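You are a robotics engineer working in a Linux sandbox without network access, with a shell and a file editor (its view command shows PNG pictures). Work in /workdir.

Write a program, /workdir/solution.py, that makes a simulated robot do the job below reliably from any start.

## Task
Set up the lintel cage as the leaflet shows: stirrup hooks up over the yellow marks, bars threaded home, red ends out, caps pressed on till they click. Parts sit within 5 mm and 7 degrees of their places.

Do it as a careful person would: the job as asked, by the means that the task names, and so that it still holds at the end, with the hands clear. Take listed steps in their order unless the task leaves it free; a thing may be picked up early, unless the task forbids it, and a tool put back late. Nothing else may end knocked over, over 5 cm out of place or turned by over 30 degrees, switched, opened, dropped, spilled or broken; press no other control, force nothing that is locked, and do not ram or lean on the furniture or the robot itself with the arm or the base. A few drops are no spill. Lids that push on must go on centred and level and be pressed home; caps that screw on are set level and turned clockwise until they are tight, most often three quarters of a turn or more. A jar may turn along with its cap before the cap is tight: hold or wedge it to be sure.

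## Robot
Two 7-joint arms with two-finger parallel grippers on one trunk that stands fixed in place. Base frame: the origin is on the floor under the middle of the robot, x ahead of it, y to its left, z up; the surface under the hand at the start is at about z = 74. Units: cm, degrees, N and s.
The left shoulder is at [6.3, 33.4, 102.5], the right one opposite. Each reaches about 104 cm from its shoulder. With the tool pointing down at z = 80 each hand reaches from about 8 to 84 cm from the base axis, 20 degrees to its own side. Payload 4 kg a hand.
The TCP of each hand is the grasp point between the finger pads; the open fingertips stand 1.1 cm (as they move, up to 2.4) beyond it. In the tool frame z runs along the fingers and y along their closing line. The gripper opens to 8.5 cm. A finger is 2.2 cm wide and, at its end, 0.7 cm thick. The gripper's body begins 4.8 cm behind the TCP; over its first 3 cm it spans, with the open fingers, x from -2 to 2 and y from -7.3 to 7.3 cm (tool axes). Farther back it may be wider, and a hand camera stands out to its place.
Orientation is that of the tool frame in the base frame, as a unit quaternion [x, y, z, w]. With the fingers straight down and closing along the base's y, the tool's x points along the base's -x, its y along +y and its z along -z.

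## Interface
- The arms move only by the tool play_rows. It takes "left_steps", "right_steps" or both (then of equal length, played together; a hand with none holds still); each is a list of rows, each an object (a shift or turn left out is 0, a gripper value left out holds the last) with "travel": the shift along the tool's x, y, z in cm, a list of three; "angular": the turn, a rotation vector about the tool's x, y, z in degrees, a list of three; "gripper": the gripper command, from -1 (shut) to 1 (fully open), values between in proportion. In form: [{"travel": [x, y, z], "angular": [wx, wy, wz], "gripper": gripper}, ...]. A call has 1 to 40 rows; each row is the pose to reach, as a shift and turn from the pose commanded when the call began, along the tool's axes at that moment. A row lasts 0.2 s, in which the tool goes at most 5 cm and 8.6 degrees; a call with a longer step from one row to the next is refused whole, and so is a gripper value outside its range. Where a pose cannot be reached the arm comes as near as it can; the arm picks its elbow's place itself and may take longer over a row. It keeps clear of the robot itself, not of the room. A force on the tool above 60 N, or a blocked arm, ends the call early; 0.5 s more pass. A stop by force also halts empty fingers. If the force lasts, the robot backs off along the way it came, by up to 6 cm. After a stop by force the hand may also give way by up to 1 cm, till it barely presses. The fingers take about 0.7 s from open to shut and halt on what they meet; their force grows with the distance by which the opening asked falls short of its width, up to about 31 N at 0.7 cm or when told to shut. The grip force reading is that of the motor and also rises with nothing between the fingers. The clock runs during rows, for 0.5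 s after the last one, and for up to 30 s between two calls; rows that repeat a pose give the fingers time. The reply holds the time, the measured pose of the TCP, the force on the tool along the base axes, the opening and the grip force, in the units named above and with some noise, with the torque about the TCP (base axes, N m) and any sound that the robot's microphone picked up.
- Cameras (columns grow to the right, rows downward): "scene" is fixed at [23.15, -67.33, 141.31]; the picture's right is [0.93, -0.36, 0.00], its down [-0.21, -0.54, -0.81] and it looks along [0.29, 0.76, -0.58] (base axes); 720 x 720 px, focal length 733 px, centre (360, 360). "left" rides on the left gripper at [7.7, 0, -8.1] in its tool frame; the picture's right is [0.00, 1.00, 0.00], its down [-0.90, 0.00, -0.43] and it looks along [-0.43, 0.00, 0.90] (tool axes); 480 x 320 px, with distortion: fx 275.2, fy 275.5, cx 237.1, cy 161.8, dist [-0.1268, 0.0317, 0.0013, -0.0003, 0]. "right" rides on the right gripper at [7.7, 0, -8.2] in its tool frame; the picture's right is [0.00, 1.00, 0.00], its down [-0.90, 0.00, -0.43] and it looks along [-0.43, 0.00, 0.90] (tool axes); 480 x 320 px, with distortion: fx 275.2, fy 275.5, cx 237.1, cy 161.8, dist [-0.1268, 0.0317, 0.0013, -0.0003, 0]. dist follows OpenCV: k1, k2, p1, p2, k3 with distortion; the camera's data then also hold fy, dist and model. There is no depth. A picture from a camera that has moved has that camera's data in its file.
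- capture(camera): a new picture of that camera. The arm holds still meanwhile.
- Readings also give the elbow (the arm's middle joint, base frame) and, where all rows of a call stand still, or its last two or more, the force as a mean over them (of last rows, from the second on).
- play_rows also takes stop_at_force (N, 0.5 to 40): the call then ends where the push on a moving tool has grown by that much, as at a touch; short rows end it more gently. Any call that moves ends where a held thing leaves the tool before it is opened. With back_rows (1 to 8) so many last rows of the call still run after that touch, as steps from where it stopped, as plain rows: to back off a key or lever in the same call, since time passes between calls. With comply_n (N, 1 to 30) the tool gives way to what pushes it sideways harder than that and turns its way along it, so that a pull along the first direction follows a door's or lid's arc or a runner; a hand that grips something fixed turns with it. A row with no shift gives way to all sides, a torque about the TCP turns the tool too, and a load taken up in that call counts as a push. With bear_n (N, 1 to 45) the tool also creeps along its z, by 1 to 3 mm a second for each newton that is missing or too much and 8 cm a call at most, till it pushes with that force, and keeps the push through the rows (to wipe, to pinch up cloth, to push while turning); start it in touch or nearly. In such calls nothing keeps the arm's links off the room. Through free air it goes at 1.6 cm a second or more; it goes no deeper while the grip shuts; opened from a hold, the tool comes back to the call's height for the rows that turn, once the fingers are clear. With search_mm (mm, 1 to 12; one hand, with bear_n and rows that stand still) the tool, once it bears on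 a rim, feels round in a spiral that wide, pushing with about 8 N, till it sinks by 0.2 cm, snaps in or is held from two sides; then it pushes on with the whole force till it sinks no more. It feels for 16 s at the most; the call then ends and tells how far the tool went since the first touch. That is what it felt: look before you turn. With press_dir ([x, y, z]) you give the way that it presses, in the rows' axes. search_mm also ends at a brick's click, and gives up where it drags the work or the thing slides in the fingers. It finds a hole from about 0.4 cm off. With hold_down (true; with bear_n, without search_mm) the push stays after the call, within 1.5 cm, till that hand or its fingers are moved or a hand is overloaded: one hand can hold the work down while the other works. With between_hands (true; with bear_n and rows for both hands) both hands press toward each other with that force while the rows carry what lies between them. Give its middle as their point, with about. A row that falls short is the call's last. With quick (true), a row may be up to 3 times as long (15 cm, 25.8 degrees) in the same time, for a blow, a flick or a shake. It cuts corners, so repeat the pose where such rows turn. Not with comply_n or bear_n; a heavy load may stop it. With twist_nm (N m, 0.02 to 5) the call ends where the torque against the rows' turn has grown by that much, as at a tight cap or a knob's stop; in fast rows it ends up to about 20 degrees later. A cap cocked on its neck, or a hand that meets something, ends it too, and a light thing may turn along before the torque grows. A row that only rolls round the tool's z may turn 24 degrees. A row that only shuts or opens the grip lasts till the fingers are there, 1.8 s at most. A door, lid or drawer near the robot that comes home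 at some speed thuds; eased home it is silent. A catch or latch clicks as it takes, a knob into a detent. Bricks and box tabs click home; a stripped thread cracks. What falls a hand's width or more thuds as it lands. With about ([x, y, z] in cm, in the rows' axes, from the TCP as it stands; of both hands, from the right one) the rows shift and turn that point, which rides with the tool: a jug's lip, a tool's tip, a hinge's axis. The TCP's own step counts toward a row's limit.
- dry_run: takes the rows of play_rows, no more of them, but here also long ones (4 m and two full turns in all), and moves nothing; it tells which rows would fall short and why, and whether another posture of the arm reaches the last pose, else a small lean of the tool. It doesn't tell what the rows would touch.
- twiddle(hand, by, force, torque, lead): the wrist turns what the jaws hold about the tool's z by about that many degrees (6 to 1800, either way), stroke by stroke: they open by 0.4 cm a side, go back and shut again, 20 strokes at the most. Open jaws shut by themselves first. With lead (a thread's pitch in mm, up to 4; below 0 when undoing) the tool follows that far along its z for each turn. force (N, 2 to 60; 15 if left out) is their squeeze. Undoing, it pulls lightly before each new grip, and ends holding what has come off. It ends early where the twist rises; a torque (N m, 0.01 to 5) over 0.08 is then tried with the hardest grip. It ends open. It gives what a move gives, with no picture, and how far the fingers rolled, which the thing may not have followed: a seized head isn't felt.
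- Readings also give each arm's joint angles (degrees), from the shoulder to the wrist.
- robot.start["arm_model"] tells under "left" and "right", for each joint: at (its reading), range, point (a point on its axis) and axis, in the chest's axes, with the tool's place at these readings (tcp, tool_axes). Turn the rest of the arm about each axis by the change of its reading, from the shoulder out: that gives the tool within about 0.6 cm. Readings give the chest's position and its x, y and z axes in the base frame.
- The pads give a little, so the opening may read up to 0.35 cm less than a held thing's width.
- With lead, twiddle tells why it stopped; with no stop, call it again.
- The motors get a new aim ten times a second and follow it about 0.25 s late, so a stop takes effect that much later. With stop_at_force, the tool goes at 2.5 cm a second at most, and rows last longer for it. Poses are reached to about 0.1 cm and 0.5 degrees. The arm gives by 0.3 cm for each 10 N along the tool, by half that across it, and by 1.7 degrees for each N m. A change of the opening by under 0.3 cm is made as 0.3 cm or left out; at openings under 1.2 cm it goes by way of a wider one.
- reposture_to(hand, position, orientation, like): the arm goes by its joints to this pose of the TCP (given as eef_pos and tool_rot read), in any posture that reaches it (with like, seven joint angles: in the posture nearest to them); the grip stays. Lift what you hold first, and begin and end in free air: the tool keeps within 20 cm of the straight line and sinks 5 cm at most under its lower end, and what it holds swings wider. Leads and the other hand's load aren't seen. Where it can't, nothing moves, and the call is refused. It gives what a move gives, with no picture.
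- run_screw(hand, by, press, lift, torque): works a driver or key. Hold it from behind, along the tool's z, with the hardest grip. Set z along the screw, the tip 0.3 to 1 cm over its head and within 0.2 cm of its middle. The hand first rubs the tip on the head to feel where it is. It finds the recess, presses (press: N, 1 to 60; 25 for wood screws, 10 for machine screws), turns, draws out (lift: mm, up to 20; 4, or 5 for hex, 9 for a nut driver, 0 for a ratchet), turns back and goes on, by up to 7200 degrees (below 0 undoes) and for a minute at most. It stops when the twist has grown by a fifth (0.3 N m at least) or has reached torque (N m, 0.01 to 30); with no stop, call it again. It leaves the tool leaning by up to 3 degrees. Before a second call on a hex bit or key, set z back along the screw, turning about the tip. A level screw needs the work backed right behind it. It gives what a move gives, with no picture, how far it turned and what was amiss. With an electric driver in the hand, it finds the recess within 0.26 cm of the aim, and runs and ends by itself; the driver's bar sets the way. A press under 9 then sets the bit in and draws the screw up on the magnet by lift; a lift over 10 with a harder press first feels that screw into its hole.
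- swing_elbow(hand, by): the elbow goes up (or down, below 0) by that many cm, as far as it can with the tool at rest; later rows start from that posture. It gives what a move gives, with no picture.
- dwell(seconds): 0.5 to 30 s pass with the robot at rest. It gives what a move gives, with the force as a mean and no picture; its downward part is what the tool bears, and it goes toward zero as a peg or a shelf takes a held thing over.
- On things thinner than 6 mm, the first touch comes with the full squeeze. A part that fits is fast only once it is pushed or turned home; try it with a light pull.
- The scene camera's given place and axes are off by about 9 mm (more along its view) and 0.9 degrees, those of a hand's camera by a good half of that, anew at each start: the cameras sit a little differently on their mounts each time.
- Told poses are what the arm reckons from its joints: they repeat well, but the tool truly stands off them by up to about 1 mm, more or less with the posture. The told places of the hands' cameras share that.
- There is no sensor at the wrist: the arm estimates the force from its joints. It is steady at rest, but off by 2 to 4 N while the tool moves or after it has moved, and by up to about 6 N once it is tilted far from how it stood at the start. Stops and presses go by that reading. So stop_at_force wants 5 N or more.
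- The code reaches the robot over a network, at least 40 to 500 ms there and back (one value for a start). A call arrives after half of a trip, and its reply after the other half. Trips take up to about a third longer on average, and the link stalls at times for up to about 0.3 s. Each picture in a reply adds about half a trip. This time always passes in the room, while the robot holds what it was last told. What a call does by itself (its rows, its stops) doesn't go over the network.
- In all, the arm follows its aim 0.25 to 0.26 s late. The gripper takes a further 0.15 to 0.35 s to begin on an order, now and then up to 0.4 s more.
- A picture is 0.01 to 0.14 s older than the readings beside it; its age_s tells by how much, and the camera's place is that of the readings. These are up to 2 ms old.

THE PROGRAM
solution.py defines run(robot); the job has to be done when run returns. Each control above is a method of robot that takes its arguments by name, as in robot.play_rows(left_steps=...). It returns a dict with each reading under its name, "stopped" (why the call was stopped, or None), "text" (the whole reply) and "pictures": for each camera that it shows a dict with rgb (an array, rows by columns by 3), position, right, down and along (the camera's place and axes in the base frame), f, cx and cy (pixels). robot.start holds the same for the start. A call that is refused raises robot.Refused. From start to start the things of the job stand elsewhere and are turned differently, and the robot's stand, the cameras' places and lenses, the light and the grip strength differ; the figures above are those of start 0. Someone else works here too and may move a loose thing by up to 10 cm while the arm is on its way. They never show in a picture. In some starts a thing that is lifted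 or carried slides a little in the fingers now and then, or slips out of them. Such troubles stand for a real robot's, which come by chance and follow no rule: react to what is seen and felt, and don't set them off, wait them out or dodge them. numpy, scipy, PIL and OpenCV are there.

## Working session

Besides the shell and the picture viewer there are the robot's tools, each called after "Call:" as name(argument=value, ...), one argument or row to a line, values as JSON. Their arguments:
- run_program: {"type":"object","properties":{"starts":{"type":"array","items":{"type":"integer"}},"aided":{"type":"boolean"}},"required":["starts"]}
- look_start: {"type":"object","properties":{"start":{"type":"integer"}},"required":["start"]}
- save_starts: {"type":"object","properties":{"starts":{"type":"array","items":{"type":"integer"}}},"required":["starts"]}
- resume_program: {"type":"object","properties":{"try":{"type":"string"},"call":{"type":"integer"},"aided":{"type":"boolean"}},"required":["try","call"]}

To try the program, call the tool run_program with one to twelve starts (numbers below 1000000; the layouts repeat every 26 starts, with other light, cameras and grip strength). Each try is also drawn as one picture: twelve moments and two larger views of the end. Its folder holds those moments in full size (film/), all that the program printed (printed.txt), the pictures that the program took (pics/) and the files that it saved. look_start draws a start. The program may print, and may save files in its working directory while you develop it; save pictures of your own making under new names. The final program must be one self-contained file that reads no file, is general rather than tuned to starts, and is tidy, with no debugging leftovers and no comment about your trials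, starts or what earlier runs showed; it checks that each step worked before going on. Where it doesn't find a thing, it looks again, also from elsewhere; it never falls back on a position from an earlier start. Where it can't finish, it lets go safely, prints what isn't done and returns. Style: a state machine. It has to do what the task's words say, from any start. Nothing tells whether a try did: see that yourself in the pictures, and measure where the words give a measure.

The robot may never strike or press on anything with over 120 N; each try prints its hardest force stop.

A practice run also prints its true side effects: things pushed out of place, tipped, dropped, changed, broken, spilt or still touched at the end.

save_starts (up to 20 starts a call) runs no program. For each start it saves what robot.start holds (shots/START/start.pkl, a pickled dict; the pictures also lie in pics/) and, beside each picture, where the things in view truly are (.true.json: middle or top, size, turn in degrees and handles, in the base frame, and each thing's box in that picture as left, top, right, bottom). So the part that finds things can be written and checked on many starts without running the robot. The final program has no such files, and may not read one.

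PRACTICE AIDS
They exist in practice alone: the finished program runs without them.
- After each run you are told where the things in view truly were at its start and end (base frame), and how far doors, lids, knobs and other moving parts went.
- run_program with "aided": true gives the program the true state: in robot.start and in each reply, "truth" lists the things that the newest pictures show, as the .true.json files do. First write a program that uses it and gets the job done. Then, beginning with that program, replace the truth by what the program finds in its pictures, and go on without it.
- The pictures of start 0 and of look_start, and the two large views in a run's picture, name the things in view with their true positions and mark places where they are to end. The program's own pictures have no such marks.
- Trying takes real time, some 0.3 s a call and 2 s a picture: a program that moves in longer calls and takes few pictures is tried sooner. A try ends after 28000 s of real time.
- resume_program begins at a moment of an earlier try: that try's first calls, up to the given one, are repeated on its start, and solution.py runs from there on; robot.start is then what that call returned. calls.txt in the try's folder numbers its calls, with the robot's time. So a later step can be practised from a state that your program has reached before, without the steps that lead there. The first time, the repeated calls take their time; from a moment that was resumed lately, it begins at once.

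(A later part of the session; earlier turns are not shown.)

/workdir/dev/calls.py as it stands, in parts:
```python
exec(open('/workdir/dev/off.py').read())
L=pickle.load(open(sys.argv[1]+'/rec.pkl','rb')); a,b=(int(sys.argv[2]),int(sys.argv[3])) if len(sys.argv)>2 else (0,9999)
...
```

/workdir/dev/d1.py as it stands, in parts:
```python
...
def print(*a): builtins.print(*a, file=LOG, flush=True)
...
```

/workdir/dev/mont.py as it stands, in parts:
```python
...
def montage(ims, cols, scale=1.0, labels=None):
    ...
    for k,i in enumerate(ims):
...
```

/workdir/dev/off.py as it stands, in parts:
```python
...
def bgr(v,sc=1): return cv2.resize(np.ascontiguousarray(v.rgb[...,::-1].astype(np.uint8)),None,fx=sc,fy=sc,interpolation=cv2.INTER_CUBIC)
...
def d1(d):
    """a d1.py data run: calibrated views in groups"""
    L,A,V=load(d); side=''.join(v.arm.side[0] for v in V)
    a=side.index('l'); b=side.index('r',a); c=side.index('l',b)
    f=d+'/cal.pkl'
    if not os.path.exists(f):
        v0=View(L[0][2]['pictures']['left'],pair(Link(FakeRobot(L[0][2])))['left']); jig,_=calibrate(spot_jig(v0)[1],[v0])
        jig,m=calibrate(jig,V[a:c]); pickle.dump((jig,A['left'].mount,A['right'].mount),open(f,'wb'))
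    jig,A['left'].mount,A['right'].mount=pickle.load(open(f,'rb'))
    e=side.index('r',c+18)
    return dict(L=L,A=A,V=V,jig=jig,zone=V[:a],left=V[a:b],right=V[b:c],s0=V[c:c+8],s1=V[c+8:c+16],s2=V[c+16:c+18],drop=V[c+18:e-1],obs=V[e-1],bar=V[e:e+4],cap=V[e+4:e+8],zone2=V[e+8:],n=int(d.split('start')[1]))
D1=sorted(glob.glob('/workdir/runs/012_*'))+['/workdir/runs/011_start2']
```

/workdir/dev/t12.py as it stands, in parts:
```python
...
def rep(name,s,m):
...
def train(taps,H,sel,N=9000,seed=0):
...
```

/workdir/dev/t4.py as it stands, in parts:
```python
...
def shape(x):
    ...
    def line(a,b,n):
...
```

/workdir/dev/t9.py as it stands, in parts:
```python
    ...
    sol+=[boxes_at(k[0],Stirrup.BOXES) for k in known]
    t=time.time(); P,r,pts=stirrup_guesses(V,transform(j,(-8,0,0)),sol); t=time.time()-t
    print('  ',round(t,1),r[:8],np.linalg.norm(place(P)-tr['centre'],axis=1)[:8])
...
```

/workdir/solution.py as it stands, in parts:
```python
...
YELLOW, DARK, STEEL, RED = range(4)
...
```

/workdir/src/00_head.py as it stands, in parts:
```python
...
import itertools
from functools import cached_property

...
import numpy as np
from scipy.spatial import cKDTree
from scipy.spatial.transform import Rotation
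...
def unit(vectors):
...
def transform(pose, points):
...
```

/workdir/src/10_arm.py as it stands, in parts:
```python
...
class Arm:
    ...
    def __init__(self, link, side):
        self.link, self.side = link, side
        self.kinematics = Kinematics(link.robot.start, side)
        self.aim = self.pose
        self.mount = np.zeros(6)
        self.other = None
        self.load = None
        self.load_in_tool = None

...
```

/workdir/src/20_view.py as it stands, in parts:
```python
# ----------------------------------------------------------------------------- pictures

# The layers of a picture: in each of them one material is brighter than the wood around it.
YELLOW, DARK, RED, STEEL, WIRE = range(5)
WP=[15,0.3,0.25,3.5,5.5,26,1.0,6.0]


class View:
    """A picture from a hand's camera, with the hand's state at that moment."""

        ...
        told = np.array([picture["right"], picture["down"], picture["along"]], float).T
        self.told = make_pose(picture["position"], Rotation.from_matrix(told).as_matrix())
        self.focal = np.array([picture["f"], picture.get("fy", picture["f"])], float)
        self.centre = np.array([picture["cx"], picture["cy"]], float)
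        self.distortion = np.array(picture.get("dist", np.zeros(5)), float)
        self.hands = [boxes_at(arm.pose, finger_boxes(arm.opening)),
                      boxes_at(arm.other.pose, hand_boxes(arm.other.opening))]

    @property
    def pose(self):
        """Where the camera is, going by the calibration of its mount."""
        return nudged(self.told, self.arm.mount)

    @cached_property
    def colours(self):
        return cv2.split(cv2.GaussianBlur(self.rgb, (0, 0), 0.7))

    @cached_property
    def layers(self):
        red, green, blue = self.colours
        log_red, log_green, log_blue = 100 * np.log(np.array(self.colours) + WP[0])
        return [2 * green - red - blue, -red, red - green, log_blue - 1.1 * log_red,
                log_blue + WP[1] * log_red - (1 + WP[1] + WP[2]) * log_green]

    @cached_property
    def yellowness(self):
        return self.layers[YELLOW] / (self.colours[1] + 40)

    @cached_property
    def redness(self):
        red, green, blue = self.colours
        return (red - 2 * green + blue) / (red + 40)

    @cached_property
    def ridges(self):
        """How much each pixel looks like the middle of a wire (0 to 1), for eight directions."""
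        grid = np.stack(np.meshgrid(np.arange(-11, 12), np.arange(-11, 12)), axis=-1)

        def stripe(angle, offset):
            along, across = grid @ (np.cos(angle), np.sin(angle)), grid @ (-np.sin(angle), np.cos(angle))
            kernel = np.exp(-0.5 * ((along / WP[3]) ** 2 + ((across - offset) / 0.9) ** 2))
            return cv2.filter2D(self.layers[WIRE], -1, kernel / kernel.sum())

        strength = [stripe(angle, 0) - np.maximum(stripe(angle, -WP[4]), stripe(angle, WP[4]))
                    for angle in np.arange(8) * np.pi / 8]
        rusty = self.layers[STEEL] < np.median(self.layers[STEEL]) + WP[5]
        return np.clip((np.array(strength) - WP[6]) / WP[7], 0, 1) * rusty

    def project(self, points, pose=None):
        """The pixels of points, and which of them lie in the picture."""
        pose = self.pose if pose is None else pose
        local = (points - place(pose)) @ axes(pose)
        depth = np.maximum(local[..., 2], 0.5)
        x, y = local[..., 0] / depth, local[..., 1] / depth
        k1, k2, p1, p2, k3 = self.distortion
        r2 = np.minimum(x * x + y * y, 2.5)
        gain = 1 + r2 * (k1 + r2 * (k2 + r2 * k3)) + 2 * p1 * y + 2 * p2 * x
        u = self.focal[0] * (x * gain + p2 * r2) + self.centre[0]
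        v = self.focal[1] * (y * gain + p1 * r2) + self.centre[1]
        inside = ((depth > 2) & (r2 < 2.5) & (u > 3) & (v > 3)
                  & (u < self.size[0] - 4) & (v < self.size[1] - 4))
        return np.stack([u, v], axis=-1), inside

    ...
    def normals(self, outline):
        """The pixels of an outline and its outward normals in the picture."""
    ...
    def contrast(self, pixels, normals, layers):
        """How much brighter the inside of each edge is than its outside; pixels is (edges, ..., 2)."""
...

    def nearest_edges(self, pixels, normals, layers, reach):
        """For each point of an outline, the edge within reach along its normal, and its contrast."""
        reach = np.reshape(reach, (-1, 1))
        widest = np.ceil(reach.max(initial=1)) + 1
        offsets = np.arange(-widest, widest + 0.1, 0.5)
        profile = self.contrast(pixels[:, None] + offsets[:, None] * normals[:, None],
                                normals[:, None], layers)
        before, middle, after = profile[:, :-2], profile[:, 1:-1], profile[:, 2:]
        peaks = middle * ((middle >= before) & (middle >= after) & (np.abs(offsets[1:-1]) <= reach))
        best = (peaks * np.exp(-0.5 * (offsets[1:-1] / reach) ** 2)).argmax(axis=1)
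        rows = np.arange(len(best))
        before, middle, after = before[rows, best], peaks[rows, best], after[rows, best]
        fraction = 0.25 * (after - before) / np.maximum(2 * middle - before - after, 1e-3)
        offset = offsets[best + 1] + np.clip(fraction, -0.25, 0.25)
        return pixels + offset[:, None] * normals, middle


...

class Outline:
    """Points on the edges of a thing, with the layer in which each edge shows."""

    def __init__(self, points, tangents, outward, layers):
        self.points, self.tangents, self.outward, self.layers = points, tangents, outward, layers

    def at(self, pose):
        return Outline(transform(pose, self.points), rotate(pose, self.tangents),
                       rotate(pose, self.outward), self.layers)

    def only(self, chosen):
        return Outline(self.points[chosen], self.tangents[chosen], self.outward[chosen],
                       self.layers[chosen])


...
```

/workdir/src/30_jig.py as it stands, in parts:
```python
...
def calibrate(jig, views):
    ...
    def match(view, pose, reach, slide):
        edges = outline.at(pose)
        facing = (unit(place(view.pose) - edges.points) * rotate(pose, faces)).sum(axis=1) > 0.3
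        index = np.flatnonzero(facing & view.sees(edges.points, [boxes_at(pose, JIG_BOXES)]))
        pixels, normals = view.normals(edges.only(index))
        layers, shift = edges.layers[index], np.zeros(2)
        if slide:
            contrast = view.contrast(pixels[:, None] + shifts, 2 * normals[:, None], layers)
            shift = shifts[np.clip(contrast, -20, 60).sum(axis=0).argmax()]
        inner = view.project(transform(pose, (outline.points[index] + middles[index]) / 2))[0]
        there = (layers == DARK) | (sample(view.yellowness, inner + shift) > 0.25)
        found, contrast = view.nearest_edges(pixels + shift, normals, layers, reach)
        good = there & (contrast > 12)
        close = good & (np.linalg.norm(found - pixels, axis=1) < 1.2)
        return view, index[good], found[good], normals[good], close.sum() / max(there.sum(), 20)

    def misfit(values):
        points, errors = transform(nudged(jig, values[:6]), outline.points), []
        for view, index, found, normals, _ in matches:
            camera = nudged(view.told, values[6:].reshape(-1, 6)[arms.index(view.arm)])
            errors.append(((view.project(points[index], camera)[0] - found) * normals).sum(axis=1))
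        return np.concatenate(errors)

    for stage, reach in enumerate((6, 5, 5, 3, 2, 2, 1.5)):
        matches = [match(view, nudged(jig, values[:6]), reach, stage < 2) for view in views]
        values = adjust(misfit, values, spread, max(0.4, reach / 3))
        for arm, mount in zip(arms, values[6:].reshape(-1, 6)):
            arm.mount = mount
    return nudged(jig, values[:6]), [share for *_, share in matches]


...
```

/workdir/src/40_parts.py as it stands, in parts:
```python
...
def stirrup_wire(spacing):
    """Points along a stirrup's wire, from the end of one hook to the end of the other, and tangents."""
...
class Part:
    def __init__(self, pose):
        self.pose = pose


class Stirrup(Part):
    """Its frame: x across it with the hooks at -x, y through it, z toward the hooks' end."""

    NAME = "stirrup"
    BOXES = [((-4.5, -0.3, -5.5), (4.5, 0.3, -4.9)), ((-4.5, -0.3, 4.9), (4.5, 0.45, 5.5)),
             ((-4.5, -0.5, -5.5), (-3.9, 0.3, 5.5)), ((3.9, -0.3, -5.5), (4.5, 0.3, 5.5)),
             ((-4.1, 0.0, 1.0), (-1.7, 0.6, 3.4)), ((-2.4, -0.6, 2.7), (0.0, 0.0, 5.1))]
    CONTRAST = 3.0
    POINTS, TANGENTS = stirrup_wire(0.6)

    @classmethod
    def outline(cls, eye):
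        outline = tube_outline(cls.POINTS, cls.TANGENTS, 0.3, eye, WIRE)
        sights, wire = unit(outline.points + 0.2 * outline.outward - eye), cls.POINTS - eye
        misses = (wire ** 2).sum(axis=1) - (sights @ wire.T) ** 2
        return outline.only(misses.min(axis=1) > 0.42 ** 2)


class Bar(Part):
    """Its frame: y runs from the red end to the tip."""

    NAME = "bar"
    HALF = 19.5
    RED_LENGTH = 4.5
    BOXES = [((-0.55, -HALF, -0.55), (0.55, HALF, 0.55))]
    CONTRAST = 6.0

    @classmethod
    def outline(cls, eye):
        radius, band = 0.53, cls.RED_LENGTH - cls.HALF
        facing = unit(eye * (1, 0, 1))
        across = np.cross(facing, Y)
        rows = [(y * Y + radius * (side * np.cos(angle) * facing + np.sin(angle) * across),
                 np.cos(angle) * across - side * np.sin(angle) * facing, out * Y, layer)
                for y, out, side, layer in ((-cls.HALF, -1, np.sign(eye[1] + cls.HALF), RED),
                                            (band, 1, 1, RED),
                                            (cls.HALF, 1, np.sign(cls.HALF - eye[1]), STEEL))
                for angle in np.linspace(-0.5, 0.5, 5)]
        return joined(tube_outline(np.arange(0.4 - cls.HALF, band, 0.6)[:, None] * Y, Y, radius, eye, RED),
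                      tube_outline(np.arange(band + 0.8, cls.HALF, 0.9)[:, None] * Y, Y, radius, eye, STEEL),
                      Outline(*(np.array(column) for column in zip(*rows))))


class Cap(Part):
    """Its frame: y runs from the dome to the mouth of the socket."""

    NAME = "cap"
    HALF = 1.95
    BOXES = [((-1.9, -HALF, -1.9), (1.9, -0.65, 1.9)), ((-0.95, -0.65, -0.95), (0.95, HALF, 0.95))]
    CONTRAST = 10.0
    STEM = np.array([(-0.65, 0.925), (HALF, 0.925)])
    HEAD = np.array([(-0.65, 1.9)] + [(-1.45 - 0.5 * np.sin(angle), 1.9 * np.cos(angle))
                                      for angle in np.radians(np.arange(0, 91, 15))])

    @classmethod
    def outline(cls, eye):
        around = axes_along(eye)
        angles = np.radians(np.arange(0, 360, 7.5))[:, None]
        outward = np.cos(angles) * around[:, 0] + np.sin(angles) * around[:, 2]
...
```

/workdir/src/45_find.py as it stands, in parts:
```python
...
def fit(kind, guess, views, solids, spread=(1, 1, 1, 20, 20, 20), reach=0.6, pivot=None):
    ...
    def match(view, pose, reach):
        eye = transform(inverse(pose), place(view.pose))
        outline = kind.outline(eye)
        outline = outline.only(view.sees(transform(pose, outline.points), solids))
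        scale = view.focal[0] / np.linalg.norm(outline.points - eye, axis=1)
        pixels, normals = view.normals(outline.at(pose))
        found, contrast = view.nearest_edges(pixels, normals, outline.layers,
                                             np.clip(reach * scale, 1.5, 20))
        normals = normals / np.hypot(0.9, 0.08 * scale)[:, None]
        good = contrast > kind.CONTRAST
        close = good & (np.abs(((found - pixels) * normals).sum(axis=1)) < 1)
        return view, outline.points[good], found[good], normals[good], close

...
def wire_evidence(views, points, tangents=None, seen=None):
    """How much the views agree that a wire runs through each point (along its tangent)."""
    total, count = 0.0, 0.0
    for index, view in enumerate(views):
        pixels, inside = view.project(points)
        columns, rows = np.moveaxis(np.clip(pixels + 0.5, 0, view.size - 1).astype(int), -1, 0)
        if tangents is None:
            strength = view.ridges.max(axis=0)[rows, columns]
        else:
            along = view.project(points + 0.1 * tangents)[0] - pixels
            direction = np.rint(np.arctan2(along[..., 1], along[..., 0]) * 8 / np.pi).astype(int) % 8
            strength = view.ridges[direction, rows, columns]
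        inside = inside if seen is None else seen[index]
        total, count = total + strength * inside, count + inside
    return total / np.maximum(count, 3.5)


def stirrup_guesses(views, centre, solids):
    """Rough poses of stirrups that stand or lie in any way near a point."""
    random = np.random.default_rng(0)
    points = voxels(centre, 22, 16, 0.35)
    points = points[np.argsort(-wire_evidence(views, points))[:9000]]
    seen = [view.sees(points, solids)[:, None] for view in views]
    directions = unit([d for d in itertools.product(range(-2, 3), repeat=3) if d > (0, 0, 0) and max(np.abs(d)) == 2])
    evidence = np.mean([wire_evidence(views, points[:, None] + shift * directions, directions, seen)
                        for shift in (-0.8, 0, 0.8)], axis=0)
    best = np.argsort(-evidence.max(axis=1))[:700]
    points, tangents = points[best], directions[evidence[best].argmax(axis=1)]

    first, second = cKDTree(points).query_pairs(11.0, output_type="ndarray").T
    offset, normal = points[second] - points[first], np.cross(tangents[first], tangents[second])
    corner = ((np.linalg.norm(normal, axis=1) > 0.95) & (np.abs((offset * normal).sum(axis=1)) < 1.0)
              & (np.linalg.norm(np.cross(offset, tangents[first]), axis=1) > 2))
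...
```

```bash
cd /workdir && cat > dev/t13.py <<'E'
# trains the wire classifier and writes its table into src/15_wire.py
import sys; sys.path.insert(0,'dev')
from t12 import *
best=None
for seed in range(5):
    W,s=train([1,2,4,5],12,np.ones(len(Y),bool),20000,seed); n=np.percentile(s[Y==0],99); q=np.mean([(s[Y==k]>n).mean() for k in(1,2,3)]); print(seed,q)
    if best is None or q>best[0]: best=(q,W,s)
q,W,s=best; rep('all',s,Y<9); print('logit pct neg',np.percentile(s[Y==0],[90,95,98,99,99.5]),'pos',np.percentile(s[Y==2],[10,25,50,75,90]))
A=W[0]*np.r_[np.tile([4,25,14],4),[2,12,7]][:,None]; T=np.c_[A.T,W[1]]*np.abs(W[2])[:,None]; o=np.argsort(-W[2]); T=T[o]; sg=np.sign(W[2][o])
rows=',\n'.join('    ['+', '.join(str(int(round(10*x))) for x in r)+f', {int(10*g)}]' for r,g in zip(T,sg))
open('src/15_wire.py','w').write(f'''# ----------------------------------------------------------------------------- pictures

# A small network that tells rusty wire from wood, shadows and paint by the colours across a line.
# Each row is one hidden unit: fifteen input weights, its bias and its output weight.
WIRE_UNITS = np.float32([
{rows}]) / 10
WIRE_BIAS = {W[3][0]:.1f}

''')
E
python dev/t13.py; cat src/15_wire.py; python - <<'E'
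s=open('/workdir/src/20_view.py').read()
s=s[s.index('# The layers of a picture'):]
s=s.replace("YELLOW, DARK, RED, STEEL, WIRE = range(5)\nWP=[15,0.3,0.25,3.5,5.5,26,1.0,6.0]\n","YELLOW, DARK, RED, STEEL = range(4)\nCOMPASS = np.array([(np.cos(angle), np.sin(angle)) for angle in np.arange(8) * np.pi / 8], np.float32)\n")
a=s.index("        log_red, log_green"); b=s.index("    @cached_property\n    def yellowness")
s=s[:a]+'''        return [2 * green - red - blue, -red, red - green, 100 * np.log((blue + 15) / (red + 15) ** 1.1)]

'''+s[b:]
a=s.index("    @cached_property\n    def ridges"); b=s.index("    def project")
s=s[:a]+'''    @property
    def tones(self):
        """Each pixel's brightness and its casts toward red and blue."""
        red, green, blue = np.log(np.array(self.colours) + 12)
        return np.dstack([green, red - green, blue - green])

    @cached_property
    def tint(self):
        return np.median(self.tones[::3, ::3], axis=(0, 1))

    @cached_property
    def streaks(self):
        """The balanced tones, smeared at right angles to each compass direction, one below the other."""
        tones = self.tones - np.float32([self.tint[0], *self.arm.tint[1:]])
        return np.vstack([np.mean([sample(tones, self.pixel_grid() + step * normal[::-1] * (1, -1))
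                                   for step in range(-5, 6, 2)], axis=0) for normal in COMPASS])

    @cached_property
    def wire_maps(self):
        """For each compass direction, the percent chance that a pixel is the middle of a distant wire."""
        odds = np.array([self.wire_odds(self.pixel_grid(), normal, 2.7) for normal in COMPASS])
        return np.uint8(50 + 50 * np.tanh(odds / 2 + 0.6))

    def pixel_grid(self):
        return np.float32(np.dstack(np.meshgrid(*map(np.arange, self.size))))

    def wire_odds(self, pixels, normals, radius):
        """The log odds that a wire of a radius (in pixels) runs through each pixel, across its normal."""
        band = np.float32(compass_index(normals)[..., None] * (0, self.size[1]))
        first, second, middle, third, fourth = (
            sample(self.streaks, np.clip(pixels + offset * normals, 0, np.float32(self.size - 1)) + band)
            for offset in (-radius - 2, -radius / 2, 0, radius / 2, radius + 2))
        sides, odds = [tap - middle for tap in (first, second, third, fourth)], WIRE_BIAS
        for taps in (sides, sides[::-1]):
            inputs = np.concatenate(taps + [middle], axis=-1)
            odds += np.maximum(inputs @ WIRE_UNITS[:, :15].T + WIRE_UNITS[:, 15], 0) @ WIRE_UNITS[:, 16]
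        return odds

'''+s[b:]
a=s.index("    def nearest_edges"); b=s.index("class Outline")
s=s[:a]+'''
def compass_index(normals):
    return np.rint(np.arctan2(normals[..., 1], normals[..., 0]) * 8 / np.pi).astype(int) % 8


def sample(image, pixels):
    """An image's values at pixels of any shape (..., 2)."""
    flat = np.asarray(pixels, np.float32).reshape(-1, 2)
    padded = np.zeros((len(flat) // 1024 + 1, 1024, 2), np.float32)
    padded.reshape(-1, 2)[:len(flat)] = flat
    values = cv2.remap(image, padded, None, cv2.INTER_LINEAR, borderMode=cv2.BORDER_REPLICATE)
    return values.reshape(-1, *image.shape[2:])[:len(flat)].reshape(np.shape(pixels)[:-1] + image.shape[2:])


def nearest_peaks(measure, pixels, normals, reach):
    """For each pixel, where a measure peaks within reach along its normal, and how high."""
    reach = np.reshape(reach, (-1, 1))
    widest = np.ceil(reach.max(initial=1)) + 1
    offsets = np.arange(-widest, widest + 0.1, 0.5)
    profile = measure(pixels[:, None] + offsets[:, None] * normals[:, None], normals[:, None])
    before, middle, after = profile[:, :-2], profile[:, 1:-1], profile[:, 2:]
    peaks = middle * ((middle >= before) & (middle >= after) & (np.abs(offsets[1:-1]) <= reach))
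    best = (peaks * np.exp(-0.5 * (offsets[1:-1] / reach) ** 2)).argmax(axis=1)
    rows = np.arange(len(best))
    before, middle, after = before[rows, best], peaks[rows, best], after[rows, best]
    fraction = 0.25 * (after - before) / np.maximum(2 * middle - before - after, 1e-3)
    offset = offsets[best + 1] + np.clip(fraction, -0.25, 0.25)
    return pixels + offset[:, None] * normals, middle


'''+s[b:]
open('/workdir/src/20_view.py','w').write(s)
s=open('/workdir/src/30_jig.py').read()
s=s.replace("view.nearest_edges(pixels + shift, normals, layers, reach)","nearest_peaks(partial(view.contrast, layers=layers), pixels + shift, normals, reach)")
s=s.replace('''    for stage, reach in enumerate((6''','''    for arm in arms:
        arm.tint = np.median([view.tint for view in views if view.arm is arm], axis=0)
    for stage, reach in enumerate((6''')
open('/workdir/src/30_jig.py','w').write(s)
s=open('/workdir/src/00_head.py').read().replace("import cached_property","import cached_property, partial"); open('/workdir/src/00_head.py','w').write(s)
s=open('/workdir/src/10_arm.py').read().replace("        self.other = None\n","        self.tint = np.zeros(3)\n        self.other = None\n"); open('/workdir/src/10_arm.py','w').write(s)
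s=open('/workdir/dev/off.py').read().replace("    e=side.index('r',c+18)\n","    e=side.index('r',c+18)\n    for arm in A.values(): arm.tint=np.median([v.tint for v in V[a:c] if v.arm is arm],0)\n"); open('/workdir/dev/off.py','w').write(s)
s=open('/workdir/src/40_parts.py').read()
a=s.index("    CONTRAST = 3.0"); b=s.index("class Bar")
s=s[:a]+'''    POINTS, TANGENTS = stirrup_wire(0.5)

    @classmethod
    def outline(cls, eye):
        across = np.cross(cls.TANGENTS, unit(cls.POINTS - eye))
        outline = Outline(cls.POINTS, cls.TANGENTS, unit(across), np.zeros(len(across)))
        return outline.only(np.linalg.norm(across, axis=1) > 0.3)

    @staticmethod
    def strength(view, outline, scale, pixels, normals):
        odds = view.wire_odds(pixels, normals, 0.3 * scale[:, None, None])
        return 2.5 + gaussian_filter1d(odds, 1.5, axis=1)


'''+s[b:]
s=s.replace('''        self.pose = pose

''','''        self.pose = pose

    @staticmethod
    def strength(view, outline, scale, pixels, normals):
        """How clearly the outline shows at these pixels; from 1 on it counts."""
        return view.contrast(pixels, normals, outline.layers) / 8

''',1).replace("    CONTRAST = 6.0\n","").replace("    CONTRAST = 10.0\n","")
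open('/workdir/src/40_parts.py','w').write(s)
s=open('/workdir/src/00_head.py').read().replace("from scipy.spatial import","from scipy.ndimage import gaussian_filter1d\nfrom scipy.spatial import"); open('/workdir/src/00_head.py','w').write(s)
s=open('/workdir/src/45_find.py').read()
s=s.replace('''        found, contrast = view.nearest_edges(pixels, normals, outline.layers,
                                             np.clip(reach * scale, 1.5, 20))''','''        found, strength = nearest_peaks(partial(kind.strength, view, outline, scale), pixels, normals,
                                        np.clip(reach * scale, 2, 20))''').replace("good = contrast > kind.CONTRAST","good = strength > 1")
s=s.replace("view.ridges.max(axis=0)","view.wire_maps.max(axis=0)").replace('''            direction = np.rint(np.arctan2(along[..., 1], along[..., 0]) * 8 / np.pi).astype(int) % 8
            strength = view.ridges[direction, rows, columns]''','''            strength = view.wire_maps[compass_index(along) - 4, rows, columns]''').replace("strength * inside,","strength * inside * view.unexplained[rows, columns] / 100,")
s=s.replace('''def stirrup_guesses(views, centre, solids):''','''def stirrup_guesses(views, centre, solids, known):''').replace('''    random = np.random.default_rng(0)
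''','''    random = np.random.default_rng(0)
    for view in views:
        view.unexplained = np.ones(view.size[::-1], np.uint8)
        for pose in known:
            cv2.polylines(view.unexplained, [np.int32(view.project(transform(pose, Stirrup.POINTS))[0] + 0.5)], False, 0, 5)
''')
open('/workdir/src/45_find.py','w').write(s)
s=open('/workdir/dev/t9.py').read().replace("transform(j,(-8,0,0)),sol)","transform(j,(-8,0,0)),sol,[k[0] for k in known])"); open('/workdir/dev/t9.py','w').write(s)
E
time python dev/t9.py
```

```text
0 0.8187678870181213
1 0.800654837185792
2 0.8168996045879523
3 0.8205329400132896
4 0.8224277147684363
all [0.8  0.92 0.97] [0.73 0.89 0.95] [0.69 0.87 0.95] [0.02 0.07 0.16]
logit pct neg [-3.14 -1.75 -0.26  0.64  1.41] pos [-0.46  1.28  3.    4.58  5.83]
# ----------------------------------------------------------------------------- pictures

# A small network that tells rusty wire from wood, shadows and paint by the colours across a line.
# Each row is one hidden unit: fifteen input weights, its bias and its output weight.
WIRE_UNITS = np.float32([
    [-167, -351, 189, 120, 609, -292, -169, -563, 180, 10, -80, -119, -10, 8, 52, 1, 10],
    [6, 19, -3, -8, -273, 207, -202, 184, -330, 66, -69, 274, -4, 2, 3, 1, 10],
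    [3, -7, 10, -3, -37, 20, 9, 177, -121, -2, -67, -15, 7, -65, -131, -3, -10],
    [-2, 98, -6, -29, 56, 42, -110, -298, 94, 9, -9, 67, -9, 34, 49, 4, -10],
    [13, -12, 28, -2, 0, 25, 3, 201, -134, -18, -36, 76, 17, 71, -46, 12, -10],
    [6, -64, 22, -3, -47, -56, -14, -255, 50, 18, 102, -41, 5, -415, -48, -3, -10],
    [21, 105, 150, -61, 81, -324, 31, -52, -124, -1, 139, 98, -1, 8, -16, 13, -10],
    [3, -22, -48, -22, -155, 168, -43, -11, -27, 10, 40, 65, -34, 105, 57, -12, -10],
    [-8, -176, -105, -28, 293, 247, 29, -84, -142, -43, 217, 97, 24, 20, -127, -18, -10],
    [-2, -15, -60, -128, -350, 117, 36, 78, -417, -67, -108, 196, 0, -70, -22, 15, -10],
    [-55, -179, -16, 93, 118, 66, -23, -41, -27, 17, 33, 14, 14, -257, -96, 29, -10],
    [-17, -79, -23, 14, 581, 244, 13, -132, -107, 4, -36, -19, 9, 415, 416, -27, -10]]) / 10
WIRE_BIAS = 8.7

11 known [0.73 0.78 0.86 0.77]
   2.8 [0.86 0.63 0.63 0.62 0.62 0.61 0.61 0.6 ] [ 0.27  8.93  9.41 10.45  8.59 14.8   9.12  8.46]
   [0.85 0.56 0.55 0.58] [ 0.13  9.29  8.84 10.35]
13 known [0.74 0.78 0.75 0.72]
   2.7 [0.81 0.55 0.54 0.52 0.52 0.52 0.52 0.51] [ 0.24 22.25 11.35 11.57 12.5  21.18  0.79 10.11]
   [0.86 0.69 0.43 0.4 ] [ 0.2  22.36 11.41 11.73]
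17 known [0.73 0.78 0.81 0.77]
   2.7 [0.72 0.61 0.57 0.54 0.52 0.52 0.52 0.51] [ 0.57 36.09 36.89 34.87  1.64 34.11 35.61 35.97]
   [0.67 0.8  0.8  0.69] [ 0.45 36.2  37.01 34.93]
18 known [0.71 0.79 0.84 0.77]
   2.7 [0.84 0.57 0.53 0.52 0.51 0.49 0.49 0.48] [ 0.32  1.47 19.37  1.45 20.39  7.97 20.24  7.69]
   [0.77 0.54 0.69 0.35] [ 0.12  1.44 19.84  1.74]
21 known [0.7  0.82 0.88 0.83]
   2.6 [0.9  0.61 0.56 0.55 0.53 0.53 0.53 0.53] [0.28 1.53 2.72 4.68 7.31 6.26 0.32 1.57]
   [0.91 0.48 0.42 0.39] [0.09 1.42 2.88 4.59]
24 known [0.63 0.78 0.82 0.81]
   2.7 [0.78 0.61 0.61 0.59 0.58 0.57 0.57 0.56] [ 0.34  1.16  8.12  9.65 10.03  7.75  9.26  2.07]
   [0.72 0.53 0.46 0.49] [0.12 1.3  8.56 9.49]
5 known [0.72 0.78 0.89 0.79]
   2.8 [0.84 0.6  0.58 0.57 0.56 0.56 0.56 0.56] [ 0.07  5.97  7.95  7.8  16.08  7.82  7.85  7.72]
   [0.78 0.56 0.53 0.46] [0.14 6.25 8.01 8.03]
7 known [0.64 0.81 0.86 0.83]
   2.7 [0.67 0.64 0.63 0.63 0.61 0.6  0.6  0.59] [0.23 4.68 7.54 8.83 8.68 1.98 7.82 5.38]
   [0.78 0.54 0.55 0.54] [0.09 4.47 7.88 8.74]
9 known [0.77 0.81 0.88 0.78]
   2.8 [0.72 0.58 0.57 0.57 0.56 0.53 0.52 0.52] [ 0.2   1.45 11.64 10.09 10.87 13.37 11.46  5.86]
   [0.79 0.44 0.54 0.59] [ 0.09  1.57 11.65 11.19]
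2 known [0.64 0.76 0.83 0.7 ]
   2.8 [0.86 0.63 0.61 0.6  0.59 0.58 0.58 0.58] [0.21 2.46 7.15 4.18 2.65 3.12 4.65 5.83]
   [0.79 0.44 0.52 0.47] [0.14 2.35 7.16 4.45]
real	0m46.272s
user	0m49.743s
sys	0m1.886s
```

```bash
cd /workdir && cat > dev/t8.py <<'E'
exec(open('dev/off.py').read())
ims=[]
def g8(a,lo,hi): return cv2.applyColorMap(np.clip((a-lo)/(hi-lo)*255,0,255).astype(np.uint8),cv2.COLORMAP_TURBO)
for n,key,k in ((24,'cap',3),(17,'zone2',2),(7,'bar',3),(5,'cap',2),(11,'bar',2)):
    v=d1(f'runs/012_start{n}')[key][k]; t=v.tones-v.arm.tint
    ims+=[bgr(v),g8(-t[...,2]-t[...,1],0,.8) if key!='bar' else g8(v.layers[STEEL]-np.median(v.layers[STEEL]),-30,40),g8(v.layers[YELLOW],0,130) if key=='cap' else g8(t[...,2]-t[...,1],0,.4),g8(t[...,1]+t[...,2],0,.8)]
cv2.imwrite('v/a.png',montage(ims,4,.9))
E
python dev/t8.py
```

```text
(no output)
```

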